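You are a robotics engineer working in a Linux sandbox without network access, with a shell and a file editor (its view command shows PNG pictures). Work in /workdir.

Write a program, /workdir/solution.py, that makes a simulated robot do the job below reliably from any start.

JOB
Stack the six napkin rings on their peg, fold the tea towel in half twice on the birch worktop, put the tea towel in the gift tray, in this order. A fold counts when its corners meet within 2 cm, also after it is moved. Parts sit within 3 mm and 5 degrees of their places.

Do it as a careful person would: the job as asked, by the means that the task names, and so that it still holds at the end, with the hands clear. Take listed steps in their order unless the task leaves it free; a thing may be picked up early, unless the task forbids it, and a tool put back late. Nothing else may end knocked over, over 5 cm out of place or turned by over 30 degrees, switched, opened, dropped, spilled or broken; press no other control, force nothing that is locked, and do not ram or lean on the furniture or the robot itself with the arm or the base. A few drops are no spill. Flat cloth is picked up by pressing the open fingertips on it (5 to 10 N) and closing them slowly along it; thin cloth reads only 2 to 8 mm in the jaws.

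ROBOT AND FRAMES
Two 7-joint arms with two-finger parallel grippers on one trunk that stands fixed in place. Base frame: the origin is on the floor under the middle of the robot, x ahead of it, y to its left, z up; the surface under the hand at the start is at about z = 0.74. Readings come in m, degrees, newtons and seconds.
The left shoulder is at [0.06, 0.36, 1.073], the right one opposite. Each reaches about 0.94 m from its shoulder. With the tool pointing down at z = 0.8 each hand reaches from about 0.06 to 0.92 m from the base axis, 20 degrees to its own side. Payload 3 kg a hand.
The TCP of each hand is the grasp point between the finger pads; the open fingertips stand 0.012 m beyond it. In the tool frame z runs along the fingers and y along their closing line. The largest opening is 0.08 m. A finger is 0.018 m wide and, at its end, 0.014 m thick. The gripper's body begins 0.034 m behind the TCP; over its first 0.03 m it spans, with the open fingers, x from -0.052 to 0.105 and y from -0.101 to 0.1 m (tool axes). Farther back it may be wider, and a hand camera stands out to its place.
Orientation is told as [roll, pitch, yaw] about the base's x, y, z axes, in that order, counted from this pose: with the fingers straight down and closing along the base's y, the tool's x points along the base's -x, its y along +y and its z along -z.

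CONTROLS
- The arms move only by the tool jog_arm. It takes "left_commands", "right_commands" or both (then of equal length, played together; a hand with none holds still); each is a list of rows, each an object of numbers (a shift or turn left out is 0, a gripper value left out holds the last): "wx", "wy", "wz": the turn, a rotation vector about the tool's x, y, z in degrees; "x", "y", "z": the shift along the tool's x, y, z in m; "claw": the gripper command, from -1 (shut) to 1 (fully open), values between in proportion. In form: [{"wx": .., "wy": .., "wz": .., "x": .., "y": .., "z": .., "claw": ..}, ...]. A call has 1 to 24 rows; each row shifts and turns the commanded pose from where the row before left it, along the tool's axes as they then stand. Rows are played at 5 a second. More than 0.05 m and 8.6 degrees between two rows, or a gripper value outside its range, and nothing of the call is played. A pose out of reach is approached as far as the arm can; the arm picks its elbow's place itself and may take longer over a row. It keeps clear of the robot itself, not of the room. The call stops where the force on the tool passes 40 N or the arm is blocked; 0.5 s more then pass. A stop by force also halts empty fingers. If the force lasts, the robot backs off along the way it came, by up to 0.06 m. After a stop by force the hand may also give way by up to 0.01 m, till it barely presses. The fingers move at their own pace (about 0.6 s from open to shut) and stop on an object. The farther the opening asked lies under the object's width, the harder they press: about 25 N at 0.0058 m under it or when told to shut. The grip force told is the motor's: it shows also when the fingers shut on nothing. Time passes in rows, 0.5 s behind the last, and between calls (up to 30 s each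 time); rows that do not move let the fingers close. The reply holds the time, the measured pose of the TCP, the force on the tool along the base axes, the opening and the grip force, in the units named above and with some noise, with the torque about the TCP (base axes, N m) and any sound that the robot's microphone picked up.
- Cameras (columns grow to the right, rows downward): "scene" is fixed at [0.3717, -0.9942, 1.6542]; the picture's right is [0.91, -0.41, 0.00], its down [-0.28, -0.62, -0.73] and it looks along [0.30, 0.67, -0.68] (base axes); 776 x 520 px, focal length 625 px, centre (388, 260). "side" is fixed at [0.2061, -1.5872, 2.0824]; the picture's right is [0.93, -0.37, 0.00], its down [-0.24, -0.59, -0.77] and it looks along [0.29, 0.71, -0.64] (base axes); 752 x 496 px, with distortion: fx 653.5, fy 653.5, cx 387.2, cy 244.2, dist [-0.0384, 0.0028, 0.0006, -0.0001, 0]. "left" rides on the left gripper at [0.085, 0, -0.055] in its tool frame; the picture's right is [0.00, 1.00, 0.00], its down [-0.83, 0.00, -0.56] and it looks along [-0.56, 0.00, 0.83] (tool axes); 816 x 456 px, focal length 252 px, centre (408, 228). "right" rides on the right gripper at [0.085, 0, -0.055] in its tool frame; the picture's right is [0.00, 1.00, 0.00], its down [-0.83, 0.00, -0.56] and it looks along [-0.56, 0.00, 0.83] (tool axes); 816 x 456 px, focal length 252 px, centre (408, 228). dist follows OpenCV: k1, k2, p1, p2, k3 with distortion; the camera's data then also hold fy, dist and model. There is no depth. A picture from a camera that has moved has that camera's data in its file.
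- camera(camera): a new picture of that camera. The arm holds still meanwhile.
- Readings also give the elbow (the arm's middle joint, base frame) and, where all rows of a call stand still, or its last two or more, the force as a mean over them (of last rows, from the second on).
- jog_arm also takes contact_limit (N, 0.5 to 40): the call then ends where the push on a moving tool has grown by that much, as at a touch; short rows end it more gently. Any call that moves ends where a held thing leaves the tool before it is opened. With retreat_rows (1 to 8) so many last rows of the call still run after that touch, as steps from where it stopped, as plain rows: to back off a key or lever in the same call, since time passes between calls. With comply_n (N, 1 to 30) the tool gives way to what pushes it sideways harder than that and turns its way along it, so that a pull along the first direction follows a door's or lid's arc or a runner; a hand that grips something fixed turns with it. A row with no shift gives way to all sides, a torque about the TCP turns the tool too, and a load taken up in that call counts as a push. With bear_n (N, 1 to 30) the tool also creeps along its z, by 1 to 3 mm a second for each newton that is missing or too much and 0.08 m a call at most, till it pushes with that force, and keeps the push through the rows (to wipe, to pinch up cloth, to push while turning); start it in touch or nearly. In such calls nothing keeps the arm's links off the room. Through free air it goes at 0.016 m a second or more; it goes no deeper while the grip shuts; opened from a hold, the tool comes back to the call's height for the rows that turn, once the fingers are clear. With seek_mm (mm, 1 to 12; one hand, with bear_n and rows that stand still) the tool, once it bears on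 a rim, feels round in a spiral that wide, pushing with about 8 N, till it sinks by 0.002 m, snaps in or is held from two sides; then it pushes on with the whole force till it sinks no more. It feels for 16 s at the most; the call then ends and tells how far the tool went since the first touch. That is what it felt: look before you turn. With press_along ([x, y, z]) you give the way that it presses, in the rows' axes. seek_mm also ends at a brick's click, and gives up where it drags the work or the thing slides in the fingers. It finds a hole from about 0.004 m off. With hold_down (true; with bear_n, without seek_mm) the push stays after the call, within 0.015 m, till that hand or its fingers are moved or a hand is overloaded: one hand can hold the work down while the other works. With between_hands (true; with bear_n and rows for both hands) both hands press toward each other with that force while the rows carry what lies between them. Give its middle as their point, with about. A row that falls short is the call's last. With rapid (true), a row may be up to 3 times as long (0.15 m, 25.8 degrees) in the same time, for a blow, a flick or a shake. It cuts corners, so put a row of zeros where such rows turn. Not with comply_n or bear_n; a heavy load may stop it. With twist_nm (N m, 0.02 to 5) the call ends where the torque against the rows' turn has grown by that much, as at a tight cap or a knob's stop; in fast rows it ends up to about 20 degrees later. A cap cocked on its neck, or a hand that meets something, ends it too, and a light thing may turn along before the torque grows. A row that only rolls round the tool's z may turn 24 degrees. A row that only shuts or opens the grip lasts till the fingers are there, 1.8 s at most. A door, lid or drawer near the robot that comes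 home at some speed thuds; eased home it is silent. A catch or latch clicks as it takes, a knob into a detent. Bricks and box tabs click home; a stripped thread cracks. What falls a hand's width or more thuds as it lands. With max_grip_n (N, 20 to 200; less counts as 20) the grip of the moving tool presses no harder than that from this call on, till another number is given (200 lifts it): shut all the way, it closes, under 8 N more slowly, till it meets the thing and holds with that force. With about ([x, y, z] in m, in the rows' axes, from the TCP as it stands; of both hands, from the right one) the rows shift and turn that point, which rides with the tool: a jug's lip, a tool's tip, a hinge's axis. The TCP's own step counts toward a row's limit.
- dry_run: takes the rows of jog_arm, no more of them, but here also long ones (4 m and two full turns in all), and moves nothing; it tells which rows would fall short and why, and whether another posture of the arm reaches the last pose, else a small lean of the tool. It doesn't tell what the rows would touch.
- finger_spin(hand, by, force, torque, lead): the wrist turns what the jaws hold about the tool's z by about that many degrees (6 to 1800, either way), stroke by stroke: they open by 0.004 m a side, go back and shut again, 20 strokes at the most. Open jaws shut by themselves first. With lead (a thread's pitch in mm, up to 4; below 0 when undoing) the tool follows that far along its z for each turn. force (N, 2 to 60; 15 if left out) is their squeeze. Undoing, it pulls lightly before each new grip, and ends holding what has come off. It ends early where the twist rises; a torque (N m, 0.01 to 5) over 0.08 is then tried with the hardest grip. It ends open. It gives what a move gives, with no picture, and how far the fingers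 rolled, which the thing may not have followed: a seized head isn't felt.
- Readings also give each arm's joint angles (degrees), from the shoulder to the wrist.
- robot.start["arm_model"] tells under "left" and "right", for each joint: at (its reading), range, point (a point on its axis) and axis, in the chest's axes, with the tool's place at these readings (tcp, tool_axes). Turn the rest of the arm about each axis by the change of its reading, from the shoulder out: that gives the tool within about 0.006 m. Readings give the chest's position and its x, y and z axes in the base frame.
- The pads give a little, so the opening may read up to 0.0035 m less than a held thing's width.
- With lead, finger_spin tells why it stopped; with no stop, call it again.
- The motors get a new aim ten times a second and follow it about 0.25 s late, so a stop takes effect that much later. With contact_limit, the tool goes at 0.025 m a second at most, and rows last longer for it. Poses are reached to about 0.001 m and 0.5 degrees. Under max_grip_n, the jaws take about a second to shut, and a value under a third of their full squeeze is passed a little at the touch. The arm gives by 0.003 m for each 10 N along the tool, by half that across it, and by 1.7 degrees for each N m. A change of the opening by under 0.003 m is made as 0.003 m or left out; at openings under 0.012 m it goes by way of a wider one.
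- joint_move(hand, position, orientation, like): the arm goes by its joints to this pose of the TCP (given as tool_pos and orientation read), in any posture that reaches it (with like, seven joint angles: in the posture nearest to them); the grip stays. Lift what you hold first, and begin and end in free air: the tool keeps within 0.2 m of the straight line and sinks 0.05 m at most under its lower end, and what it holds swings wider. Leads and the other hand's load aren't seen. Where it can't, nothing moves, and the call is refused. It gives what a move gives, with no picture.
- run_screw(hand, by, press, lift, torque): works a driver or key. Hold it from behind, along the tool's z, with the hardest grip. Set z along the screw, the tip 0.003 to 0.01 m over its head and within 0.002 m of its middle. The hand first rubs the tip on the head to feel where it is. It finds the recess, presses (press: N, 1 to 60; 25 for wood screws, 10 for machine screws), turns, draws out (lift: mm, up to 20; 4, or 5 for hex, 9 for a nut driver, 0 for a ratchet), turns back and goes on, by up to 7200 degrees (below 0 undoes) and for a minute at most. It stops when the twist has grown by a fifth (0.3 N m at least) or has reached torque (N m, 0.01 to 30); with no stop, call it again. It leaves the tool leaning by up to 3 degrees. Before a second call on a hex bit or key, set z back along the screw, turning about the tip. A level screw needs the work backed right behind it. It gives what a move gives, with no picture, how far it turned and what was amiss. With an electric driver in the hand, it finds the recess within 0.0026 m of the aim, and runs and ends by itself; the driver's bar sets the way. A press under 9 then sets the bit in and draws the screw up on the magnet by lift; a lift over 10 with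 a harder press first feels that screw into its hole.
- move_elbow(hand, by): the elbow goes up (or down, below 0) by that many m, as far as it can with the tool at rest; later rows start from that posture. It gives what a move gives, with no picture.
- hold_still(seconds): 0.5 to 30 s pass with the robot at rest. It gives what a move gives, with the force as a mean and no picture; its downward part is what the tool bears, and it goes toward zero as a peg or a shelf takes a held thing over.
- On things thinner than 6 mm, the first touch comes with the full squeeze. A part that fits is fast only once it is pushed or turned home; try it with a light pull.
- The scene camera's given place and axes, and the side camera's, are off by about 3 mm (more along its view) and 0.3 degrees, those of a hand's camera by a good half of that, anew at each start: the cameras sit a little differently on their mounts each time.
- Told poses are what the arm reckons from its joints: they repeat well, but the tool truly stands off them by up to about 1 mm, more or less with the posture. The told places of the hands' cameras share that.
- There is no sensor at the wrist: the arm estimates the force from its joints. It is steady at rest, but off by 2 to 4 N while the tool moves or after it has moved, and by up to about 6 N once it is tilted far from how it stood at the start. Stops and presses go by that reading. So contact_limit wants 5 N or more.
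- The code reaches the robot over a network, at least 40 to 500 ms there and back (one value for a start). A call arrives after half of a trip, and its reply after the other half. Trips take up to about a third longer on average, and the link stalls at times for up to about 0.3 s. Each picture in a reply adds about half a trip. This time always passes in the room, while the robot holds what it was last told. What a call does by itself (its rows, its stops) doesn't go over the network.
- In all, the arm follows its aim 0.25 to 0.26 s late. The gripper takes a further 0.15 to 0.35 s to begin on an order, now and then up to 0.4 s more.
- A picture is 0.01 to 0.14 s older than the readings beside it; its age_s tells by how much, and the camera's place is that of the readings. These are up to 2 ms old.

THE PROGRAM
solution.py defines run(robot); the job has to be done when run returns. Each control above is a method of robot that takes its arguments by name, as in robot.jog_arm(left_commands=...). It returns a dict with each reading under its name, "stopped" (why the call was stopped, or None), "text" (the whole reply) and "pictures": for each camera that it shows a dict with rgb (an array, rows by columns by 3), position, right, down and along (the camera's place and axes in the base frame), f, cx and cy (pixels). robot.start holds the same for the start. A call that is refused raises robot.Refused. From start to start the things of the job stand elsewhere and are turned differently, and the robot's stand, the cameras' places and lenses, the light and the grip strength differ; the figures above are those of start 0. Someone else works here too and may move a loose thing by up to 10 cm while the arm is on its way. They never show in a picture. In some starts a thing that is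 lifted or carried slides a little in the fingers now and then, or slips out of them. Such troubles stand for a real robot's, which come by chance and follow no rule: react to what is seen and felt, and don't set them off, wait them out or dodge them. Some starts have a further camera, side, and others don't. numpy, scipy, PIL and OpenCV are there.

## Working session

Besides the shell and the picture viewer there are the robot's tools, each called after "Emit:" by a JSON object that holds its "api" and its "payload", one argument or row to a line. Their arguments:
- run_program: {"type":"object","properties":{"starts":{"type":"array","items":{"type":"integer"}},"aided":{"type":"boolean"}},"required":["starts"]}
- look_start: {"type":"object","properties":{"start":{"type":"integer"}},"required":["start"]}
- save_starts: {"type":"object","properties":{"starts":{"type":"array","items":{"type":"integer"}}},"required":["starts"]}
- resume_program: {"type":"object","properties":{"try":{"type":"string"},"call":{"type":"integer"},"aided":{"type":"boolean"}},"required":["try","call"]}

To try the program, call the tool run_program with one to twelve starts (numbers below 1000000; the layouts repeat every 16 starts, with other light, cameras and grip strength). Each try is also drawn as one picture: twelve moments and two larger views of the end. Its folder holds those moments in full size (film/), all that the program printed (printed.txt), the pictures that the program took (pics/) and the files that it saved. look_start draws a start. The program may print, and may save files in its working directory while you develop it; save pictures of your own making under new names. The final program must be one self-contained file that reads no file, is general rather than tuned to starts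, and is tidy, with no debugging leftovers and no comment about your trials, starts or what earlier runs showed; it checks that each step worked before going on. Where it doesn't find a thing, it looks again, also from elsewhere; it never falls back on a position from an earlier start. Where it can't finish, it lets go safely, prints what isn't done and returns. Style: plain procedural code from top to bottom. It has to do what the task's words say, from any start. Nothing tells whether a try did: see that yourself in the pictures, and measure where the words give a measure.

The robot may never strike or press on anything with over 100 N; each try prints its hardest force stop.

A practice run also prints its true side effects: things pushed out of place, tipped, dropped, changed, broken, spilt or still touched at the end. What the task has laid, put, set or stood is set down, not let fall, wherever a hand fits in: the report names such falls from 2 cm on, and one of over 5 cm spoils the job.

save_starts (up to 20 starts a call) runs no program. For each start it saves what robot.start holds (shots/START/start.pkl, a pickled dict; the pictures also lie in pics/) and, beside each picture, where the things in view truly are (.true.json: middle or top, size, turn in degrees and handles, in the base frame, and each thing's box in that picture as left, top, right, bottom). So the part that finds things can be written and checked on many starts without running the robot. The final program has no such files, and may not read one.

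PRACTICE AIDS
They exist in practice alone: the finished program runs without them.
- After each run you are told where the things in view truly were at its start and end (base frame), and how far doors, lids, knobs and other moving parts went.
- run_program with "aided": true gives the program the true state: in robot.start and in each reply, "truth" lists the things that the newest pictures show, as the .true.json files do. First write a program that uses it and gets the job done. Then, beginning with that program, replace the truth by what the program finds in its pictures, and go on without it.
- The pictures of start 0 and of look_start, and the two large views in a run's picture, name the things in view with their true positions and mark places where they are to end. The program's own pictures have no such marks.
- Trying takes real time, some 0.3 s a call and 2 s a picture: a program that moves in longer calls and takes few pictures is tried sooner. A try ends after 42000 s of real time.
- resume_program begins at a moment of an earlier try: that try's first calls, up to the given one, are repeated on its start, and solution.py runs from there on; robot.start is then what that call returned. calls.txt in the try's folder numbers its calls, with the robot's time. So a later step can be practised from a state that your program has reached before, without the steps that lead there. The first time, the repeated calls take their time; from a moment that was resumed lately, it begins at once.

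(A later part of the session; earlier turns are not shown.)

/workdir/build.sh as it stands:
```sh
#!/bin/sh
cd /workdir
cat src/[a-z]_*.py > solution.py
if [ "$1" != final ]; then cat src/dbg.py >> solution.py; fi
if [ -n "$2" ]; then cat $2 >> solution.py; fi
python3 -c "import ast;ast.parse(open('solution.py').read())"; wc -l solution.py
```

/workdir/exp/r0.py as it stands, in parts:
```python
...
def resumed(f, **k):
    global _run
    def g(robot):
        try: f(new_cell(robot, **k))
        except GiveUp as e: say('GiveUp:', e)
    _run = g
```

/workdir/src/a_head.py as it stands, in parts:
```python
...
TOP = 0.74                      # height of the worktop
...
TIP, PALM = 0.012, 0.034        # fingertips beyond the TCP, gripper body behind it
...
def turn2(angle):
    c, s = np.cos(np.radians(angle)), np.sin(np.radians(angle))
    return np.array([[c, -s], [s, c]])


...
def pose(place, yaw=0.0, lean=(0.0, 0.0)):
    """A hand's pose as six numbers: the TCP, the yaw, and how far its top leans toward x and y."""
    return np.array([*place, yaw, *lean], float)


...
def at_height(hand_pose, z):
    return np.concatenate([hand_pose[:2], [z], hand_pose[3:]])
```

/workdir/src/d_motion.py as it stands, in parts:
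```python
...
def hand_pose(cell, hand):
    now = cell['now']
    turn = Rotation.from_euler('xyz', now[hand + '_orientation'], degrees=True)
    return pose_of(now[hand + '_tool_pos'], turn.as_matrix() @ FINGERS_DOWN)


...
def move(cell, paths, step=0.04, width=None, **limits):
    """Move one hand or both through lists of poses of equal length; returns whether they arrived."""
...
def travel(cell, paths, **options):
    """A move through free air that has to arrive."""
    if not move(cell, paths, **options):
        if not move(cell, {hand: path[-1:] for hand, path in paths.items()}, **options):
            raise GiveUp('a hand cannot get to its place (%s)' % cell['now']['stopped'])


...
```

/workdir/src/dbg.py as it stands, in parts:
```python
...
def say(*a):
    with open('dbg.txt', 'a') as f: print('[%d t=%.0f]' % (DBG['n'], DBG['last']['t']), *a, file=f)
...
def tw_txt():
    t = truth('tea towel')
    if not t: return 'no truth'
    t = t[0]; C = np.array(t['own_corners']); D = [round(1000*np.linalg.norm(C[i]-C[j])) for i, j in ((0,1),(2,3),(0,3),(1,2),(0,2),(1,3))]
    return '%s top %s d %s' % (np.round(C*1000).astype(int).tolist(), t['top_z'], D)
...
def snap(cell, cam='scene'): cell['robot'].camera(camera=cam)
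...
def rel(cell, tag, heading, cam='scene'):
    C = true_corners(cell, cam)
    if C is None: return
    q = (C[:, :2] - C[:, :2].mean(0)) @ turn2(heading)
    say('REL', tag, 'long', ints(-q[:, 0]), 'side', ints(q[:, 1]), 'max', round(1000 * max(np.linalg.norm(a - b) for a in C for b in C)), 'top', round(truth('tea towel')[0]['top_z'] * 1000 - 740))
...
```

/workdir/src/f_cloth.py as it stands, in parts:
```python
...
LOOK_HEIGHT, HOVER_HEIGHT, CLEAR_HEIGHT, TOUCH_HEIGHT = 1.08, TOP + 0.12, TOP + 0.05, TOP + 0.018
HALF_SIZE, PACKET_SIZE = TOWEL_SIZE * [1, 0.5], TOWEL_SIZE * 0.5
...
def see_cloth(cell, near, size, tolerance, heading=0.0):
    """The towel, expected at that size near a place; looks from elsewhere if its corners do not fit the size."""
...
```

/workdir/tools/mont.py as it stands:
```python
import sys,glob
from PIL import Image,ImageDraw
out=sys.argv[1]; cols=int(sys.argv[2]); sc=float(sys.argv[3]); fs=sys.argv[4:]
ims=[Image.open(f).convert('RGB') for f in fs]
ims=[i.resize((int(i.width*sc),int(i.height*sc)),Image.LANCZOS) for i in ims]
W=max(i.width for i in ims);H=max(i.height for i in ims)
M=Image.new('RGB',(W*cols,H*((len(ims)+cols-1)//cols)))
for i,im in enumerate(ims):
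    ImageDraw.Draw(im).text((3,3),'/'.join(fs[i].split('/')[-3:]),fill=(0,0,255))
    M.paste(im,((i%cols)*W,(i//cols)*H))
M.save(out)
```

```bash
cd /workdir; cat src/a_head.py; cat src/d_motion.py
```

```text
"""Stack six napkin rings on their peg, fold the tea towel in half twice, lay it in the gift tray.

Lengths are in metres, angles in degrees, places in the robot's base frame.
"""
import itertools

import cv2
import numpy as np
from scipy import ndimage
from scipy.spatial.transform import Rotation

# ---------------------------------------------------------------- the things and the robot

TOP = 0.74                      # height of the worktop
BOARD_TOP = TOP + 0.009
RING_COUNT = 6
RING_RADIUS, RING_HEIGHT = 0.023, 0.018
PEG_HEIGHT, FOOT_RADIUS, FOOT_HEIGHT, SHAFT_RADIUS = 0.139, 0.038, 0.016, 0.0167
TOWEL_SIZE = np.array([0.336, 0.46])
BOARD_SIZE = np.array([0.32, 0.16])
TRAY_SIZE = np.array([0.30, 0.25])
TRAY_HEIGHT = 0.025

# Turned bodies as circles: radius, height, and +1 on the outside or -1 in the bore.
RING = np.array([[0.0225, -0.009, 1], [0.0228, 0.0, 1], [0.0225, 0.009, 1],
                 [0.0182, -0.009, -1], [0.0182, 0.009, -1]])
PEG = np.array([[FOOT_RADIUS, 0.0, 1], [FOOT_RADIUS, FOOT_HEIGHT - 0.002, 1]]
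               + [[SHAFT_RADIUS, h, 1] for h in np.linspace(0.024, 0.120, 17)]
               + [[0.0160, 0.126, 1], [0.0140, 0.132, 1], [0.0110, 0.136, 1], [0.0060, 0.1385, 1]])

UP = np.array([0.0, 0.0, 1.0])
FINGERS_DOWN = np.diag([-1.0, 1.0, -1.0])
TIP, PALM = 0.012, 0.034        # fingertips beyond the TCP, gripper body behind it
PALM_ROW = 425                  # below this row a hand camera sees its own palm
PAD_SEEN = np.array([0.04355, 0.0369, 0.0915])      # middle of an open pad in its camera's axes

# The hand as boxes in its own axes (low corner, high corner): body, camera.
HAND_BOXES = np.array([[[-0.052, -0.101, -0.3], [0.036, 0.101, -PALM]],
                       [[0.0, -0.032, -0.3], [0.105, 0.032, -PALM]]])


class GiveUp(Exception):
    """The job cannot be finished."""


# ---------------------------------------------------------------- geometry

def unit(vector):
    return vector / np.linalg.norm(vector, axis=-1, keepdims=True)


def turn2(angle):
    c, s = np.cos(np.radians(angle)), np.sin(np.radians(angle))
    return np.array([[c, -s], [s, c]])


def swing(source, target):
    """The shortest turn that takes one direction into another."""
    normal = np.cross(source, target)
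    angle = np.arctan2(np.linalg.norm(normal), source @ target)
    return Rotation.from_rotvec(normal / max(np.linalg.norm(normal), 1e-12) * angle).as_matrix()


def angle_between(a, b):
    return np.degrees(np.arccos(np.clip(a @ b, -1.0, 1.0)))


def with_height(points, z):
    points = np.asarray(points, float)[..., :2]
    return np.concatenate([points, np.full(points.shape[:-1] + (1,), z)], axis=-1)


def pose(place, yaw=0.0, lean=(0.0, 0.0)):
    """A hand's pose as six numbers: the TCP, the yaw, and how far its top leans toward x and y."""
    return np.array([*place, yaw, *lean], float)


def axes_of(hand_pose):
    yaw, lean_x, lean_y = hand_pose[3:]
    turn = Rotation.from_rotvec([-lean_y, lean_x, 0], degrees=True) * Rotation.from_euler('z', yaw, degrees=True)
    return turn.as_matrix() @ FINGERS_DOWN


def pose_of(place, axes):
    lean = swing(UP, -axes[:, 2])
    upright = lean.T @ axes @ FINGERS_DOWN
    about = Rotation.from_matrix(lean).as_rotvec(degrees=True)
    return pose(place, np.degrees(np.arctan2(upright[1, 0], upright[0, 0])), (about[1], -about[0]))


def backed_off(hand_pose, distance):
    """The pose drawn back along the fingers."""
    return np.concatenate([hand_pose[:3] - distance * axes_of(hand_pose)[:, 2], hand_pose[3:]])


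def at_height(hand_pose, z):
    return np.concatenate([hand_pose[:2], [z], hand_pose[3:]])


# ---------------------------------------------------------------- moving and looking

HANDS = ('left', 'right')
UPRIGHT_PLACE = [0.6, 0.3, 1.0]
UPRIGHT_JOINTS = [3.0, 3.0, 3.0, 124.0, 0.0, 53.0, 6.0]     # the left arm at that place, with its elbow up
ELBOW_RADIUS = 0.112


def hand_pose(cell, hand):
    now = cell['now']
    turn = Rotation.from_euler('xyz', now[hand + '_orientation'], degrees=True)
    return pose_of(now[hand + '_tool_pos'], turn.as_matrix() @ FINGERS_DOWN)


def opening(cell, hand):
    return cell['now'][hand + '_width']


def claw_for(width):
    return float(np.clip(width / 0.04 - 1, -1, 1))


def left_arm(start, joints):
    """The left arm at some joint angles: its joints as points and axes, and its tool's place and axes."""
    model = start['arm_model']['left']
    turn, shift, points, axes = np.eye(3), np.array(start['chest position']), [], []
    for change, point, axis in zip(np.radians(joints - model['at']), np.array(model['point']), np.array(model['axis'])):
        points.append(turn @ point + shift)
        axes.append(turn @ axis)
        own = cv2.Rodrigues(change * axis)[0]
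        turn, shift = turn @ own, shift + turn @ (point - own @ point)
    return np.array(points), np.array(axes), turn @ model['tcp'] + shift, turn @ np.transpose(model['tool_axes'])


def foresee(cell, path):
    """The least room that the left arm would have along a path: from the wall, and from its joints' ends in degrees.

    Like the arm itself, this follows the path with the least motion of the joints.
    """
    start, joints = cell['robot'].start, np.array(cell['now']['left_joint angles'])
    low, high = np.transpose(start['arm_model']['left']['range'])
    way = [hand_pose(cell, 'left'), *path]
    wall_room = joint_room = np.inf
    for begin, end in zip(way[:-1], way[1:]):
        change = np.linalg.norm((end - begin).reshape(2, 3), axis=1) / [0.012, 3.0]
        for goal in [*np.linspace(begin, end, int(change.max()) + 2)[1:], end]:
            points, axes, place, tool = left_arm(start, joints)
            error = [*(goal[:3] - place), *cv2.Rodrigues(axes_of(goal) @ tool.T)[0].ravel()]
            effects = np.hstack([np.cross(axes, place - points), axes])
            joints = joints + np.degrees(effects @ np.linalg.solve(effects.T @ effects + 1e-5 * np.eye(6), error))
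            wall_room = min(wall_room, cell['wall'] - max(points[3, 1] + ELBOW_RADIUS, points[4, 1] + 0.085))
            joint_room = min(joint_room, *(joints - low), *(high - joints))
    return wall_room, joint_room


def row_between(a, b):
    """The row that takes a hand from one pose to the next."""
    axes = axes_of(a)
    shift = (b[:3] - a[:3]) @ axes
    turn = Rotation.from_matrix(axes.T @ axes_of(b)).as_rotvec(degrees=True)
    return dict(zip(('x', 'y', 'z', 'wx', 'wy', 'wz'), map(float, [*shift, *turn])))


def play(cell, rows, **limits):
    """Play rows for one hand or both; returns why they were stopped, or None."""
    for first in range(0, len(next(iter(rows.values()))), 24):
        part = {hand + '_commands': own[first:first + 24] for hand, own in rows.items()}
        cell['now'] = cell['robot'].jog_arm(**part, **limits)
        if cell['now']['stopped']:
            return cell['now']['stopped']
    return None


def nears_wall(cell, path, room):
    """Whether a path would bring the left arm closer to the wall than that, and closer than it is."""
    return foresee(cell, path)[0] < min(foresee(cell, [hand_pose(cell, 'left')])[0] - 0.001, room)


def play_by_wall(cell, rows, left_poses, **limits):
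    """Play rows one at a time, raising the left elbow again whenever it has swung toward the wall."""
    for index, goal in enumerate(left_poses):
        if nears_wall(cell, [goal], 0.03):
            cell['now'] = cell['robot'].move_elbow(hand='left', by=0.05)
        if nears_wall(cell, [goal], 0.0):
            return 'the wall is in the way'
        stopped = play(cell, {hand: own[index:index + 1] for hand, own in rows.items()}, **limits)
        if stopped:
            return stopped
    return None


def move(cell, paths, step=0.04, width=None, **limits):
    """Move one hand or both through lists of poses of equal length; returns whether they arrived."""
    ways = np.array([[hand_pose(cell, hand), *path] for hand, path in paths.items()]).swapaxes(0, 1)
    stations = [ways[0]]
    for begin, end in zip(ways[:-1], ways[1:]):
        change = np.linalg.norm((end - begin).reshape(-1, 2, 3), axis=2) / [step, 8.0]
        stations += list(np.linspace(begin, end, int(change.max()) + 2)[1:])
    poses = dict(zip(paths, np.swapaxes(stations, 0, 1)))
    rows = {hand: [row_between(a, b) for a, b in zip(own[:-1], own[1:])] for hand, own in poses.items()}
    if width is not None:
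        for own in rows.values():
            own[0]['claw'] = claw_for(width)
    if 'left' in paths and nears_wall(cell, paths['left'], 0.015):
        stopped = play_by_wall(cell, rows, poses['left'][1:], **limits)
    else:
        stopped = play(cell, rows, **limits)
    return not stopped and all(np.linalg.norm(hand_pose(cell, hand)[:3] - path[-1][:3]) < 0.008
                               for hand, path in paths.items())


def travel(cell, paths, **options):
    """A move through free air that has to arrive."""
    if not move(cell, paths, **options):
        if not move(cell, {hand: path[-1:] for hand, path in paths.items()}, **options):
            raise GiveUp('a hand cannot get to its place (%s)' % cell['now']['stopped'])


def set_opening(cell, hands, width):
    return play(cell, {hand: [{'claw': claw_for(width)}] for hand in hands})


def look(cell, hand):
    """A new view from a hand's camera, whose place is corrected by where it sees its own open fingers."""
    picture = cell['robot'].camera(camera=hand)['pictures'][hand]
    errors = cell['mount'][hand]
    if opening(cell, hand) > 0.0795:
        error = mount_error(picture)
        errors += [] if error is None else [error]
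    view = make_view(picture)
    view['opening'] = opening(cell, hand)
    if errors:
        view['position'] = view['position'] + np.median(errors, axis=0) @ [view['right'], view['down'], view['along']]
    return view


def rise(cell, hands, height):
    """Draw hands back along their fingers until they are at least that high."""
    poses = {hand: hand_pose(cell, hand) for hand in hands}
    paths = {hand: [backed_off(now, (height - now[2]) / -axes_of(now)[2, 2])]
             for hand, now in poses.items() if now[2] < height - 0.005}
    if paths:
        travel(cell, paths)


def straighten(cell):
    """Bring the left elbow upright again if it has wandered aside, from where it would swing toward the wall."""
    joints = cell['now']['left_joint angles']
    if abs(joints[0] - joints[2]) > 25:
        rise(cell, ['left'], UPRIGHT_PLACE[2])
        cell['now'] = cell['robot'].joint_move(hand='left', position=UPRIGHT_PLACE, orientation=[0.0, 0.0, 0.0],
                                               like=UPRIGHT_JOINTS)
```

```bash
cd /workdir; cat src/c_flat.py; cat exp/y0.py; cat tools/show.sh; cat data.py mont.py 2>/dev/null || ls tools
```

```text
# ---------------------------------------------------------------- finding the flat things

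WORK_AREA = (0.2, -0.75), (1.0, 0.75)
CORNER_SIGNS = np.array([[-1, -1], [1, -1], [1, 1], [-1, 1]])       # near right, then anticlockwise


def birch_map(view):
    return (np.abs(view['red']) < 0.08) & (view['pale'] < 0.13) & (view['light'] > -0.4)


def board_map(view):
    return (view['pale'] > 0.2) & (view['light'] < 0.0) & (view['red'] < 0.15)


def cloth_map(view):
    """One for the white cloth and its stripes, falling to zero for the worktop."""
    return np.clip(np.maximum(view['pale'] / 0.28, view['red'] / 0.35), 0, 1)


def rim_map(view):
    """Where wood or card is darker than the wood or card around it, as at the tray's walls."""
    brown = (view['pale'] < 0.15) & (view['red'] < 0.2)
    closed = cv2.morphologyEx(np.where(brown, np.minimum(view['light'], 0.1), -2), cv2.MORPH_CLOSE, np.ones((41, 41), np.uint8))
    return np.clip((closed - view['light']) / 0.35, 0, 1) * brown


def from_above(views, grid, make_map, unseen, agreed=False):
    """A map at the places of a grid: its mean over the views that see the place, or the least of them."""
    values = []
    for view in views:
        pixels = project(view, grid)
        values.append(np.ma.array(sample(make_map(view).astype(np.float32), pixels), mask=~in_sight(view, pixels)))
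    values = np.ma.stack(values)
    return (values.min(axis=0) if agreed else values.mean(axis=0)).filled(unseen).astype(np.float32)


def worktop_edge(views, axis):
    """The x of the worktop's near edge (axis 0) or the y of its left edge, where the wall stands (axis 1), or None."""
    grid = plane_grid((0.1, 0.0), (0.8, 0.95), 0.005, TOP)
    birch = from_above(views, grid, birch_map, np.nan)
    known, birch = ~np.isnan(birch), np.nan_to_num(birch)
    inward = (1, -1)[axis]
    step = (np.roll(birch, -2 * inward, axis) - np.roll(birch, 2 * inward, axis)) * np.roll(known, -2, axis) * np.roll(known, 2, axis)
    profile = ndimage.uniform_filter1d(step.sum(axis=1 - axis), 4)[4:-4]
    strong = np.flatnonzero((profile == ndimage.maximum_filter1d(profile, 9)) & (profile > 0.6 * profile.max()))
    return grid[0, 0, axis] + 0.005 * (4 + strong[::inward][0]) if profile.max() > 15 else None


def match_rectangle(values, grid, size, yaws, bands, allowed=True):
    """Centre, yaw and score of the rectangle that fits a map best.

    Each band (inner margin, outer margin, weight) adds the map's mean between two outlines.
    """
    step = grid[1, 0, 0] - grid[0, 0, 0]
    half = int((np.hypot(*size) / 2 + 0.05) / step)
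    offsets = np.moveaxis(np.mgrid[-half:half + 1, -half:half + 1], 0, -1) * step
    best = None, None, -np.inf
    for yaw in yaws:
        outside = (np.abs(offsets @ turn2(yaw)) - np.asarray(size) / 2).max(axis=-1)
        masks = [np.clip(0.5 + np.minimum(outside - inner, outer - outside) / step, 0, 1) for inner, outer, _ in bands]
        kernel = sum(band[2] * mask / mask.sum() for band, mask in zip(bands, masks))
        score = np.where(allowed, cv2.filter2D(values, -1, kernel, borderType=cv2.BORDER_CONSTANT), -np.inf)
        if score.max() > best[2]:
            best = grid[np.unravel_index(score.argmax(), score.shape)][:2], float(yaw), float(score.max())
    return best


def rectangle_corners(centre, yaw, size):
    return centre + CORNER_SIGNS * size / 2 @ turn2(yaw).T


def find_board(views, peg_foot):
    """The corners of the ring board at the peg, or None."""
    grid = plane_grid(*WORK_AREA, 0.005, BOARD_TOP)
    values = from_above(views, grid, board_map, 0.0) - from_above(views, grid, birch_map, 0.0)
    centre, yaw, score = match_rectangle(values, grid, BOARD_SIZE, range(-90, 90, 5), [(-1, 0, 0.5), (0, 0.03, -0.5)],
                                         allowed=np.linalg.norm(grid - peg_foot, axis=2) < 0.22)
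    return rectangle_corners(centre, yaw, BOARD_SIZE) if score > 0.25 else None


def find_tray(views):
    """Centre of the tray and the yaw of its long side, or None."""
    grid = plane_grid(*WORK_AREA, 0.004, TOP + TRAY_HEIGHT / 2)
    bands = [(-0.01, 0.006, 1.0), (-0.05, -0.02, -1.0)]
    centre, yaw, score = match_rectangle(from_above(views, grid, rim_map, 0.0), grid, TRAY_SIZE, range(-90, 90, 2), bands)
    return (centre, yaw) if score > 0.25 else None


def inside(points, corners, margin):
    """Which points lie within a margin of a convex outline, whose corners run anticlockwise."""
    sides = unit(np.roll(corners, -1, axis=0) - corners)
    inward = sides[:, ::-1] * [-1, 1]
    return (points[..., :2] @ inward.T - (corners * inward).sum(axis=1) > -margin).all(axis=-1)


def cloth_from_above(views, grid, board, unseen):
    """The cloth map without glare, which differs between views, and without the board, which is darker."""
    on_board = inside(grid, board, 0.02) * from_above(views, grid, board_map, 0.0)
    return from_above(views, grid, cloth_map, unseen, agreed=True) * (1 - on_board)


def cloth_outline(views, board, centre, yaw, size):
    """The outline of the cloth that lies about a rectangle, as points on the worktop."""
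    reach = np.hypot(*size) / 2 + 0.05
    grid = plane_grid(centre - reach, centre + reach, 0.001, TOP + 0.002)
    near = inside(grid, rectangle_corners(centre, yaw, size), 0.04)
    cloth = cloth_from_above(views, grid, board, 0.0)
    mask = ndimage.binary_fill_holes((cloth > 0.55) & near).astype(np.uint8)
    contours = cv2.findContours(cv2.morphologyEx(mask, cv2.MORPH_OPEN, np.ones((3, 3), np.uint8)),
                                cv2.RETR_EXTERNAL, cv2.CHAIN_APPROX_NONE)[0]
    if not contours:
        return None
    columns, rows = max(contours, key=cv2.contourArea)[:, 0].T
    return grid[rows, columns, :2]


def outline_corners(points, yaw):
    """The four points of an outline that stand out farthest along the diagonals."""
    along = points @ turn2(yaw) @ CORNER_SIGNS.T
    weights = np.exp((along - along.max(axis=0)) / 0.0007)
    return weights.T @ points / weights.sum(axis=0)[:, None] + 0.001 * CORNER_SIGNS @ turn2(yaw).T


def fit_rectangle(corners, size):
    """Centre and yaw of the rectangle through four corners, or the best three, and how far it misses them."""
    model = CORNER_SIGNS * size / 2
    fits = []
    for chosen in ([0, 1, 2, 3], *map(list, itertools.combinations(range(4), 3))):
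        seen, own = corners[chosen], model[chosen]
        cross = (own - own.mean(axis=0)).T @ (seen - seen.mean(axis=0))
        yaw = np.degrees(np.arctan2(cross[0, 1] - cross[1, 0], np.trace(cross)))
        centre = seen.mean(axis=0) - turn2(yaw) @ own.mean(axis=0)
        fits.append((centre, yaw, np.linalg.norm(rectangle_corners(centre, yaw, size)[chosen] - seen, axis=1).max()))
    return fits[0] if fits[0][2] < 0.004 else min(fits, key=lambda fit: fit[2])


def find_cloth(views, board, size, heading):
    """A cloth of that size, turned within 45 degrees of a heading, or None.

    Gives its centre, yaw, outline and corners, and how far the corners miss the size.
    """
    grid = plane_grid(*WORK_AREA, 0.005, TOP + 0.002)
    values = 2 * cloth_from_above(views, grid, board, 0.5) - 1
    centre, yaw, score = match_rectangle(values, grid, size, heading + np.arange(-45, 46, 3), [(-1, 0, 0.5), (0, 0.03, -0.5)],
                                         allowed=grid[..., 0] < 0.84)
    points = cloth_outline(views, board, centre, yaw, size) if score > 0.5 else None
    if points is None:
        return None
    corners = outline_corners(points, yaw)
    fitted_centre, fitted_yaw, miss = fit_rectangle(corners, size)
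    if miss < 0.012:
        centre, yaw = fitted_centre, fitted_yaw
    else:
        corners = corners if miss < 0.03 else rectangle_corners(centre, yaw, size)
    return {'centre': centre, 'yaw': yaw, 'outline': points, 'corners': corners, 'miss': miss}


def bare_share(views, corners):
    """How much of what is seen well inside a cloth's corners shows the bare worktop."""
    grid = plane_grid(corners.min(axis=0), corners.max(axis=0), 0.003, TOP + 0.002)
    birch = from_above(views, grid, birch_map, np.nan)
    seen = inside(grid, corners, -0.02) & ~np.isnan(birch)
    bare = ndimage.binary_opening(seen & (np.nan_to_num(birch) > 0.4), np.ones((3, 3)))
    return bare.sum() / max(seen.sum(), 1)


def go(f):
    global _run
    def g(robot):
        cell = {'robot': robot, 'now': robot.start, 'mount': {'left': [], 'right': []}, 'wall': np.inf,
                'near edge': {10: .25, 14: .35}.get(START % 16, .3), 'board': None, 'tray': None, 'peg': None, 'stacked': 0, 'rings': []}
        try: f(cell)
        except GiveUp as e: say('GiveUp:', e)
    _run = g
def index(first): return (START - first) // 16 * 2 + (START % 16 == 14)
def to_half(cell):
    travel(cell, {'right': [pose((0.5, -0.2, LOOK_HEIGHT))]})
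    return first_fold(cell, survey_worktop(cell)['centre'])
def pinch_on(cell, hands, force, toward, step=.006):
    """close; the TCP drifts toward the finger that stays (a base direction), or not at all"""
    for _ in range(3):
        rows = {}
        for h in hands:
            s = 0 if toward is None else np.sign(axes_of(hand_pose(cell, h))[:2, 1] @ toward); rows[h] = []
            for gap in np.arange(max(opening(cell, k) for k in hands) - step, 0.011, -step):
                rows[h] += [{'y': float(step / 2 * s)}] * (toward is not None) + [{'claw': claw_for(gap)}]
            rows[h] += [{'claw': -1.0}, {}]
        if not play(cell, rows, bear_n=force): break
    return holds_cloth(cell, hands)
def unpinch(cell, hands, force, toward, w, step=.008):
    rows = {}
    for h in hands:
        s = 0 if toward is None else -np.sign(axes_of(hand_pose(cell, h))[:2, 1] @ toward); rows[h] = []
        for gap in np.arange(.016, w + .001, step):
            rows[h] += [{'y': float(step / 2 * s)}] * (toward is not None) + [{'claw': claw_for(gap)}]
    play(cell, rows, bear_n=force)
def where(cell, tag, cam='scene'):
    C = true_corners(cell, cam); L = hand_pose(cell, 'left')
    if C is not None: say(tag, 'x', ints(C[:, 0] - L[0]), 'y', ints(C[:, 1] - L[1]), 'z', ints(C[:, 2] - TOP), 'L', ints(L[:3]), 'w', mm([opening(cell, h) for h in HANDS]), 'top', round(truth('tea towel')[0]['top_z'] * 1000 - 740))
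def edge_fold(cell, near, d, w, hl, hr, short, low, brush, force=7):
    towel = see_cloth(cell, near, HALF_SIZE, 0.012); far, close = towel['corners'][2:]
    angle = np.degrees(np.arctan2(*(far - close)[::-1])); Q = turn2(angle); half = (.228 - hl - hr) / 2; Y = (-90., 90.)
    mid = far + Q @ [-d + w / 2, -hl - half]
    places = abreast(with_height(mid, TOP), half, angle, Y)
    hover(cell, places, w, towel); press(cell, places, force); where(cell, 'E press')
    pinch_on(cell, HANDS, force, -Q[:, 0]); where(cell, 'E pinch'); snap(cell, 'left')
    a = (hand_pose(cell, 'left')[:2] + hand_pose(cell, 'right')[:2]) / 2; b = close + Q @ [d + short, -hl - half]
    way = [(*(a + (b - a) * (1 - np.cos(t)) / 2), TOP + .014 + (low - .002) * t / np.pi + .105 * np.sin(t), angle, 0) for t in np.linspace(0, np.pi, 11)]
    carry(cell, way, half, Y, .016); where(cell, 'E laid'); snap(cell, 'left')
    set_opening(cell, HANDS, .03 if brush else .06); where(cell, 'E open'); snap(cell, 'left')
    if brush: travel(cell, {h: [hand_pose(cell, h) + pose((*(-brush * Q[:, 0]), 0))] for h in HANDS}, step=.01)
    rise(cell, HANDS, .81); where(cell, 'E free'); snap(cell, 'left'); rel(cell, 'free', 0, None)
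    return close + Q @ [.086, -.114]
def ridge_fold(cell, near, hr, offr, offl=-.003, w=.08, hl=.025):
    towel = see_cloth(cell, near, HALF_SIZE, 0.012); far, close = towel['corners'][2:]; yaws = (-90., 90.)
    Q = turn2(np.degrees(np.arctan2(*(far - close)[::-1])))
    L, R = ((far + close) / 2 + Q @ v for v in ([offl, -hl], [offr, hr - .228]))
    half_gap = np.linalg.norm(L - R) / 2; near = (L + R) / 2; angle = np.degrees(np.arctan2(*(L - R)[::-1])) - 90
    take_pleat(cell, towel, abreast(with_height(near, TOP), half_gap, angle, yaws), w, 10)
    x, y, high = work_line(cell) - 0.125, near[1], TOP + 0.185
    lay = [(x + onward, y, TOP + height, 0, 0) for onward, height in ((0.0, 0.185), (0.12, 0.14), (0.23, 0.06), (0.27, 0.025))]
    carry(cell, [(*near, TOP + 0.014, angle, 0), (*near, high, angle, 0), lay[0]], half_gap, yaws, 0.014)
    cell['now'] = cell['robot'].hold_still(seconds=1.0)
    carry(cell, lay, half_gap, yaws, 0.016)
    release_crease(cell, 0.035, (0.035, 0.0, 0.005)); rel(cell, 'free', 0)
    return np.array([x + 0.2, L[1] - .09])
def pleat_trial(cell, near, side, g, w, aside, force, shift, anchor=True):
    """side 1: by the first crease (toward -y), 0: by the second (toward +x); carried along shift"""
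    packet = see_cloth(cell, near, PACKET_SIZE, 0.04)
    travel(cell, {'left': [pose((0.55, 0.33, LOOK_HEIGHT))]})
    heading = packet['yaw'] - 90 * side; Q = turn2(heading); d = Q[:, 0]
    q = (packet['outline'] - packet['centre']) @ Q
    front = np.median(q[(abs(q[:, 1] - aside) < .02) & (q[:, 0] > 0), 0])
    place = {'right': pose(with_height(packet['centre'] + Q @ [front - g, aside], TOP), heading + 90)}
    hover(cell, place, w, packet); press(cell, place, force)
    pinch_on(cell, ['right'], force, -d if anchor else None); say('T', side, g, w, aside, 'w', mm(opening(cell, 'right'))); rel(cell, 'gripped', packet['yaw'])
    p = hand_pose(cell, 'right'); e = p + pose((*(shift * d), 0))
    move(cell, {'right': [at_height(p, TOP + .065), at_height(e - pose((*(.04 * d), 0)), TOP + .065), at_height(e, TOP + .02)]}, step=.01); rel(cell, 'moved', packet['yaw'])
    play(cell, {'right': [{}] * 5}, bear_n=6); unpinch(cell, ['right'], 6, -d, w)
    rise(cell, ['right'], .83); rel(cell, 'end', packet['yaw']); snap(cell, 'right')
    return packet['centre'] + shift * d
#!/bin/sh
for d in /workdir/runs/$1_*; do echo == ${d##*_start}; grep -E "${2:-CFG|pinch2|hang2|REL|STOP|PAIR|Error|GiveUp:}" $d/dbg.txt | sed -E 's/^\[[0-9]+ t=[0-9]+\] +//; s/ d \[[^]]*\]//; s/,//g' | cut -c1-${3:-140}; done
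armsim.py
chk.py
col.py
data.py
elb.py
ik.py
lay.py
layouts.pkl
mont.py
p5.py
post.py
show.sh
summ.py
t2.py
t3.py
t4.py
t5.py
t6.py
t7.py
t8.py
t_flat.py
t_flat2.py
t_ring.py
t_towel.py
top.py
tv.py
v.py
```

```bash
cd /workdir; sed -n 1,110p src/b_vision.py; ls runs | tail -30; cat exp/r0.py
```

```text
# ---------------------------------------------------------------- pictures

def colour_maps(log_rgb, reference):
    """Redness, paleness (bluer than the reference) and lightness, all zero for the reference."""
    r, g, b = np.moveaxis(log_rgb - reference, -1, 0)
    return (r - g) + 0.7 * (b - g), (b - g) - 0.7 * (r - g), g


def make_view(picture):
    """A hand camera's picture with colour maps that are balanced on the birch of the worktop."""
    view = dict(picture)
    log_rgb = np.log(cv2.GaussianBlur(picture['rgb'].astype(np.float32), (0, 0), 0.8) + 8.0)
    palm = np.median(log_rgb[-8:, 200:-200].reshape(-1, 3), axis=0)
    coarse = log_rgb[:PALM_ROW:4, ::4].reshape(-1, 3)
    red, pale, light = colour_maps(coarse, palm)
    birch = (np.abs(red + 0.07) < 0.1) & (pale < -0.16) & (light > -0.3)
    reference = np.median(coarse[birch], axis=0) if birch.sum() > 100 else palm + [0.25, 0.16, -0.06]
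    view['red'], view['pale'], view['light'] = colour_maps(log_rgb, reference.astype(np.float32))
    return view


def mount_error(picture):
    """How far a hand camera sits off its told place, in its own axes, from where it sees the open pads."""
    grey = cv2.GaussianBlur(picture['rgb'].astype(np.float32).max(axis=2), (0, 0), 0.7)
    middle = np.array([picture['cx'], picture['cy']])
    pads = []
    for side in (-1, 1):
        u, v = np.round(middle + picture['f'] * PAD_SEEN[:2] * [side, 1] / PAD_SEEN[2]).astype(int)
        window = grey[v - 55:v + 55, u - 50:u + 50]
        black = np.median(window[45:65, 42:58])
        finger = np.median(grey[v + 25:v + 35, u + side * 38 - 4:u + side * 38 + 4])
        dark = cv2.morphologyEx((window < black + 0.4 * (finger - black)).astype(np.uint8), cv2.MORPH_OPEN,
                                cv2.getStructuringElement(cv2.MORPH_ELLIPSE, (11, 11)))
        labels = ndimage.label(dark)[0]
        blob = ndimage.binary_fill_holes(labels == labels[55, 50])
        if not (dark[55, 50] and 1700 < blob.sum() < 3000):
            return None
        pads.append(np.array(ndimage.center_of_mass(blob))[::-1] + [u - 49.5, v - 54.5] - middle)
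    scale = 2 * PAD_SEEN[0] / (pads[1][0] - pads[0][0])
    return PAD_SEEN * [0, 1, 1] - scale * np.array([*(pads[0] + pads[1]) / 2, picture['f']])


def project(view, points):
    """Pixel places of points; those behind the camera land far outside the picture."""
    rays = np.asarray(points, float) - view['position']
    depth = np.maximum(rays @ view['along'], 1e-4)
    x, y = rays @ view['right'] / depth, rays @ view['down'] / depth
    if 'dist' in view:
        k1, k2, p1, p2, k3 = view['dist']
        r2 = np.minimum(x * x + y * y, 4.0)
        radial = 1 + r2 * (k1 + r2 * (k2 + r2 * k3))
        x, y = (x * radial + 2 * p1 * x * y + p2 * (r2 + 2 * x * x),
                y * radial + 2 * p2 * x * y + p1 * (r2 + 2 * y * y))
    return np.stack([view['cx'] + view['f'] * x, view['cy'] + view.get('fy', view['f']) * y], axis=-1) - 0.5


def sample(image, pixels):
    return ndimage.map_coordinates(image, [pixels[..., 1], pixels[..., 0]], order=1, mode='nearest')


def in_sight(view, pixels):
    """Which pixels lie in the picture and are not hidden by the camera's own hand."""
    u, v = pixels[..., 0], pixels[..., 1]
    aside = np.abs(u - view['cx'])
    pad = 2600 * view['opening'] / 2
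    finger = (v > 288) & (aside > pad - 18 + 0.4 * np.maximum(v - 365, 0)) & (aside < pad + 48 + 1.1 * (v - 288))
    return (u > 2) & (u < view['rgb'].shape[1] - 3) & (v > 2) & (v < PALM_ROW) & ~finger


def plane_grid(low, high, step, z):
    xs, ys = np.arange(low[0], high[0], step), np.arange(low[1], high[1], step)
    return with_height(np.stack(np.meshgrid(xs, ys, indexing='ij'), axis=-1), z)


def top_view(view, grid, *names):
    """The named maps at the places of a grid, and which places the camera sees."""
    pixels = project(view, grid)
    return [sample(view[name], pixels) for name in names] + [in_sight(view, pixels)]


# ---------------------------------------------------------------- fitting turned bodies

def outline(view, centre, axis, circles):
    """Points on a turned body's outline as seen in a view, and points just off the body beside them."""
    frame = swing(UP, axis)
    eye = (view['position'] - centre) @ frame
    angles = np.radians(np.arange(0, 360, 6))
    spokes = np.stack([np.cos(angles), np.sin(angles)], axis=-1)
    points, beside = [], []
    for radius, height, side in circles:
        others = circles[circles[:, 2] == side]
        stretch = (others[:, 1] - eye[2]) / (height - eye[2])
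        crossing = eye[:2] + stretch[:, None, None] * (radius * spokes - eye[:2])
        margin = side * (np.linalg.norm(crossing, axis=-1) - others[:, :1])
        free = spokes[(margin > -1e-6).all(axis=0)]
        points.append(with_height(radius * free, height))
        beside.append(np.stack([with_height(free * side, 0.0), with_height(free[:, ::-1] * [-1, 1], 0.0)], axis=1))
    return np.concatenate(points) @ frame.T, np.concatenate(beside) @ frame.T


def outline_pixels(view, centre, offsets, directions):
    """Pixel places of outline points and the outward normals there."""
    pixels = project(view, centre + offsets)
    outward, along = (project(view, centre + offsets + 1e-4 * directions[:, k]) - pixels for k in (0, 1))
    normals = unit(along[:, ::-1] * [-1, 1] + 1e-12)
    return pixels, normals * np.sign((normals * outward).sum(axis=1, keepdims=True))


def ring_edge(view, inner, outer):
    return np.maximum(np.minimum(sample(view['red'], inner), 0.5) - np.minimum(sample(view['red'], outer), 0.5), 0) / 0.15
026_start807
026_start808
026_start811
026_start812
026_start815
027_start816
027_start817
027_start818
027_start819
027_start820
027_start821
027_start822
027_start823
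027_start825
027_start827
027_start829
027_start831
028_start825
029_start842
029_start846
029_start858
029_start862
029_start874
029_start878
029_start890
029_start894
029_start906
029_start910
029_start922
029_start926
def new_cell(robot, wall=.58, near=.3):
    return {'robot': robot, 'now': robot.start, 'mount': {'left': [], 'right': []}, 'wall': wall, 'near edge': near,
            'board': rectangle_corners(np.array([.5, .45]), 0, BOARD_SIZE), 'tray': None, 'peg': (np.array([.6, .35, BOARD_TOP]), UP), 'stacked': 6, 'rings': []}
def resumed(f, **k):
    global _run
    def g(robot):
        try: f(new_cell(robot, **k))
        except GiveUp as e: say('GiveUp:', e)
    _run = g
```

```bash
cd /workdir; cat > exp/c0.py <<'EOF'
RUN = int(os.path.basename(os.getcwd()).split('_')[0]) if 'start' in os.getcwd() else 0
def find_packet(cell):
    L, R = hand_pose(cell, 'left'), hand_pose(cell, 'right')
    near = (L[:2] + R[:2]) / 2 - [0.105, 0]
    return see_cloth(cell, near, PACKET_SIZE, 0.04)
def edges(packet):
    """outline in the packet's frame"""
    Q = turn2(packet['yaw']); return Q, (packet['outline'] - packet['centre']) @ Q
def side_look(cell, target, yaw, back=0.05):
    d = turn2(yaw)[:, 0]
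    p = pose((*(target - back * d), 0.815), yaw, -45 * d)
    travel(cell, {'right': [at_height(p, 0.9), p]}, width=0.08); snap(cell, 'right'); travel(cell, {'right': [at_height(p, 0.9)]})
def push_trial(cell, packet, along, z, by, width=0.0):
    Q, q = edges(packet); x0 = np.median(q[(abs(q[:, 1]) < .08) & (q[:, 0] < 0), 0]) + along
    y0 = q[abs(q[:, 0] - x0) < .012, 1].min()
    a, b = (pose((*(packet['centre'] + Q @ [x0, y]), TOP + TIP + z), packet['yaw']) for y in (y0 - .02, y0 - .009 + by))
    a[3] += 90; b[3] += 90
    travel(cell, {'right': [at_height(a, .9), at_height(a, .79)]}, width=width); move(cell, {'right': [a]}, step=.008)
    snap(cell, 'right'); move(cell, {'right': [b]}, step=.003); rel(cell, 'pushed %g %g %g' % (along, z, by), packet['yaw']); say(tw_txt()); snap(cell, 'right')
    move(cell, {'right': [a, at_height(a, .85)]}, step=.01); rel(cell, 'left', packet['yaw']); say(tw_txt())
EOF
cat exp/y0.py exp/r0.py exp/c0.py - > /tmp/x.py <<'EOF'
def f(cell):
    cell['near edge'] = .25
    packet = find_packet(cell); rel(cell, 'start', packet['yaw'])
    travel(cell, {'left': [pose((0.55, 0.33, LOOK_HEIGHT))]})
    side_look(cell, packet['corners'][0] + [0, .04], 0)
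    side_look(cell, packet['corners'][0] + [.06, 0], 90)
    push_trial(cell, packet, .02, .003, .02)
    side_look(cell, packet['corners'][0] + [0, .04], 0)
resumed(f)
EOF
./build.sh dbg /tmp/x.py; tail -5 runs/029_start906/calls.txt; sed -n 70,80p runs/029_start906/calls.txt
```

```text
1530 solution.py
93 196.9 s jog_arm
94 207.9 s jog_arm
95 209.0 s jog_arm
96 209.1 s camera
97 209.3 s camera
70 140.0 s camera
71 145.8 s jog_arm
72 147.5 s hold_still
73 152.6 s jog_arm
74 153.8 s jog_arm
75 156.0 s jog_arm
76 156.2 s camera
77 157.7 s jog_arm
78 158.8 s jog_arm
79 161.5 s joint_move
80 165.4 s jog_arm
```

Emit:
{"api": "resume_program", "payload": {
  "try": "029_start906",
  "call": 75,
  "aided": true
}}

```text
start 906: the program ran to its end; ended at 177 s after 13 calls; force stops 0; side effects: none; picture: runs/030_start906/film.png
truly, at the start (base frame, m): napkin ring middle [0.302, 0.423, 0.758], turned 164.0 degrees; napkin ring middle [0.28, 0.531, 0.754], turned 173.0 degrees; napkin ring middle [0.397, 0.393, 0.758], turned -40.0 degrees; napkin ring middle [0.404, 0.497, 0.758], turned -60.0 degrees; napkin ring middle [0.469, 0.359, 0.754], turned -175.0 degrees; napkin ring middle [0.483, 0.531, 0.758], turned 170.0 degrees; tea towel middle [0.664, 0.173, 0.741], its own corners [[0.82, 0.418, 0.741], [0.484, 0.395, 0.752], [0.512, -0.063, 0.741], [0.845, -0.041, 0.747]], 100% lying open; birch worktop top [0.648, 0.09, 0.74], turned -90.0 degrees; gift tray top [0.5, -0.344, 0.744], turned -96.0 degrees; wooden peg middle [0.57, 0.455, 0.818], turned -90.0 degrees; ring board middle [0.453, 0.455, 0.744], turned -90.0 degrees
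truly, at the end (base frame, m): napkin ring middle [0.302, 0.423, 0.758], turned 164.0 degrees; napkin ring middle [0.28, 0.531, 0.754], turned 173.0 degrees; napkin ring middle [0.397, 0.393, 0.758], turned -40.0 degrees; napkin ring middle [0.404, 0.497, 0.758], turned -60.0 degrees; napkin ring middle [0.469, 0.359, 0.754], turned -174.0 degrees; napkin ring middle [0.483, 0.531, 0.758], turned 170.0 degrees; tea towel middle [0.626, 0.025, 0.744], its own corners [[0.555, 0.14, 0.741], [0.551, 0.129, 0.746], [0.541, 0.132, 0.744], [0.543, 0.141, 0.743]], 27% lying open; birch worktop top [0.648, 0.09, 0.74], turned -90.0 degrees; gift tray top [0.5, -0.344, 0.744], turned -96.0 degrees; gift tray middle [0.5, -0.344, 0.752], turned -96.0 degrees; wooden peg middle [0.57, 0.455, 0.818], turned -90.0 degrees; ring board middle [0.453, 0.455, 0.744], turned -90.0 degrees; card leaflet middle [0.942, 0.09, 0.873], turned -90.0 degrees
```

```bash
cd /workdir; cat runs/030_start906/dbg.txt; ls runs/030_start906/pics | tail; cat tools/mont.py
```

```text
[0 t=156] CFG {'lean': 60.0, 'off': -0.003, 'depth': 0.156, 'back': 0.0}
[3 t=161] joint_move [1.1, 3.8, 5.2, 124.8, -0.1, 51.3, 6.4] [0.163, 0.3511, 1.383]
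[6 t=165] see [168, 230] [631, 30] yaw 1.8 miss 5 [[546, -97], [716, -78], [713, 146], [543, 140]] true [[555, 140, 741], [551, 129, 746], [541, 132, 744], [543, 141, 743]] top 0.777 d [13, 9, 12, 11, 16, 15]
[7 t=165] REL start long [-8, -3, 7, 4] side [4, -7, -3, 6] max 16 top 37
[12 t=176] SHORT {'right': [0.042, -0.034, -0.086, 33.816, 17.353, -17.021]} {'width': 0.08} [0.5, -10.0, 2.9, 128.6, 0.5, 61.5, 3.1]
[13 t=177] SHORT {'right': [0.042, -0.034, -0.085, 33.816, 17.353, -17.021]} {'width': 0.08} [0.5, -10.0, 2.9, 128.6, 0.5, 61.5, 3.1]
[13 t=177] GiveUp: a hand cannot get to its place (None)
[13 t=177] end, real time 30.395653009414673
102_left.json
102_left.png
103_right.json
103_right.png
104_scene.json
104_scene.png
107_right.json
107_right.png
import sys,glob
from PIL import Image,ImageDraw
out=sys.argv[1]; cols=int(sys.argv[2]); sc=float(sys.argv[3]); fs=sys.argv[4:]
ims=[Image.open(f).convert('RGB') for f in fs]
ims=[i.resize((int(i.width*sc),int(i.height*sc)),Image.LANCZOS) for i in ims]
W=max(i.width for i in ims);H=max(i.height for i in ims)
M=Image.new('RGB',(W*cols,H*((len(ims)+cols-1)//cols)))
for i,im in enumerate(ims):
    ImageDraw.Draw(im).text((3,3),'/'.join(fs[i].split('/')[-3:]),fill=(0,0,255))
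    M.paste(im,((i%cols)*W,(i//cols)*H))
M.save(out)
```

```bash
cd /workdir; python3 - <<'EOF'
import re
s=open('exp/c0.py').read()
s=s.replace("def side_look(cell, target, yaw, back=0.05):","def side_look(cell, target, yaw, lean=45, back=0.05, z=.815):").replace("0.815), yaw, -45 * d)","z), yaw, -lean * d)")
s=s.replace("travel(cell, {'right': [at_height(p, 0.9), p]}, width=0.08); snap(cell, 'right'); travel(cell, {'right': [at_height(p, 0.9)]})","move(cell, {'right': [at_height(p, 0.9), p]}, width=0.08); snap(cell, 'right'); move(cell, {'right': [at_height(p, 0.9)]})")
open('exp/c0.py','w').write(s)
EOF
cat exp/y0.py exp/r0.py exp/c0.py - > /tmp/x.py <<'EOF'
def f(cell):
    cell['near edge'] = .25
    packet = find_packet(cell); rel(cell, 'start', packet['yaw'])
    travel(cell, {'left': [pose((0.55, 0.33, LOOK_HEIGHT))]})
    side_look(cell, packet['corners'][0] + [0, .04], 0, 12, .02, .785)
    side_look(cell, packet['corners'][0] + [.06, 0], 90, 40, .03, .80)
    push_trial(cell, packet, .02, .003, .02)
    side_look(cell, packet['corners'][0] + [0, .04], 0, 12, .02, .785)
resumed(f)
EOF
./build.sh dbg /tmp/x.py
```

```text
1530 solution.py
```

Emit:
{"api": "resume_program", "payload": {
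  "try": "029_start906",
  "call": 75,
  "aided": true
}}

```text
start 906: the program ran to its end; ended at 194 s after 25 calls; force stops 0; side effects: none; picture: runs/031_start906/film.png
truly, at the start (base frame, m): napkin ring middle [0.302, 0.423, 0.758], turned 164.0 degrees; napkin ring middle [0.28, 0.531, 0.754], turned 173.0 degrees; napkin ring middle [0.397, 0.393, 0.758], turned -40.0 degrees; napkin ring middle [0.404, 0.497, 0.758], turned -60.0 degrees; napkin ring middle [0.469, 0.359, 0.754], turned -175.0 degrees; napkin ring middle [0.483, 0.531, 0.758], turned 170.0 degrees; tea towel middle [0.664, 0.173, 0.741], its own corners [[0.82, 0.418, 0.741], [0.484, 0.395, 0.752], [0.512, -0.063, 0.741], [0.845, -0.041, 0.747]], 100% lying open; birch worktop top [0.648, 0.09, 0.74], turned -90.0 degrees; gift tray top [0.5, -0.344, 0.744], turned -96.0 degrees; wooden peg middle [0.57, 0.455, 0.818], turned -90.0 degrees; ring board middle [0.453, 0.455, 0.744], turned -90.0 degrees
truly, at the end (base frame, m): napkin ring middle [0.28, 0.531, 0.754], turned 173.0 degrees; napkin ring middle [0.397, 0.393, 0.758], turned -40.0 degrees; napkin ring middle [0.404, 0.497, 0.758], turned -60.0 degrees; napkin ring middle [0.469, 0.359, 0.754], turned -174.0 degrees; napkin ring middle [0.483, 0.531, 0.758], turned 170.0 degrees; tea towel middle [0.626, 0.026, 0.744], its own corners [[0.555, 0.14, 0.741], [0.551, 0.129, 0.746], [0.541, 0.132, 0.744], [0.543, 0.141, 0.743]], 27% lying open; birch worktop top [0.648, 0.09, 0.74], turned -90.0 degrees; gift tray top [0.5, -0.344, 0.744], turned -96.0 degrees; wooden peg middle [0.57, 0.455, 0.818], turned -90.0 degrees; gift tray middle [0.5, -0.344, 0.752], turned -96.0 degrees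; ring board middle [0.453, 0.455, 0.744], turned -90.0 degrees; card leaflet middle [0.942, 0.09, 0.873], turned -90.0 degrees
```

```bash
cd /workdir; cat runs/031_start906/dbg.txt; ls runs/031_start906/pics/*right.png | tail -6; python3 tools/mont.py view/a.png 2 0.95 $(ls runs/031_start906/pics/*right.png | tail -6)
```

```text
[0 t=156] CFG {'lean': 60.0, 'off': -0.003, 'depth': 0.156, 'back': 0.0}
[3 t=161] joint_move [1.1, 3.8, 5.2, 124.8, -0.1, 51.3, 6.4] [0.163, 0.3511, 1.383]
[6 t=165] see [168, 230] [631, 30] yaw 1.8 miss 5 [[546, -97], [716, -78], [713, 146], [543, 140]] true [[555, 140, 741], [551, 129, 746], [541, 132, 744], [543, 141, 743]] top 0.777 d [13, 9, 12, 11, 16, 15]
[7 t=165] REL start long [-8, -3, 7, 4] side [4, -7, -3, 6] max 16 top 37
[19 t=184] REL pushed 0.02 0.003 0.02 long [-8, -3, 7, 4] side [4, -7, -3, 6] max 16 top 37
[19 t=184] [[555, 140, 741], [551, 129, 746], [541, 132, 744], [543, 141, 743]] top 0.777 d [13, 9, 12, 11, 16, 15]
[22 t=188] REL left long [-8, -3, 7, 4] side [4, -7, -3, 6] max 16 top 37
[22 t=188] [[555, 140, 741], [551, 129, 746], [541, 132, 744], [543, 141, 743]] top 0.777 d [13, 9, 12, 11, 16, 15]
[25 t=194] end, real time 71.1844756603241
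runs/031_start906/pics/103_right.png
runs/031_start906/pics/107_right.png
runs/031_start906/pics/111_right.png
runs/031_start906/pics/115_right.png
runs/031_start906/pics/118_right.png
runs/031_start906/pics/122_right.png
```

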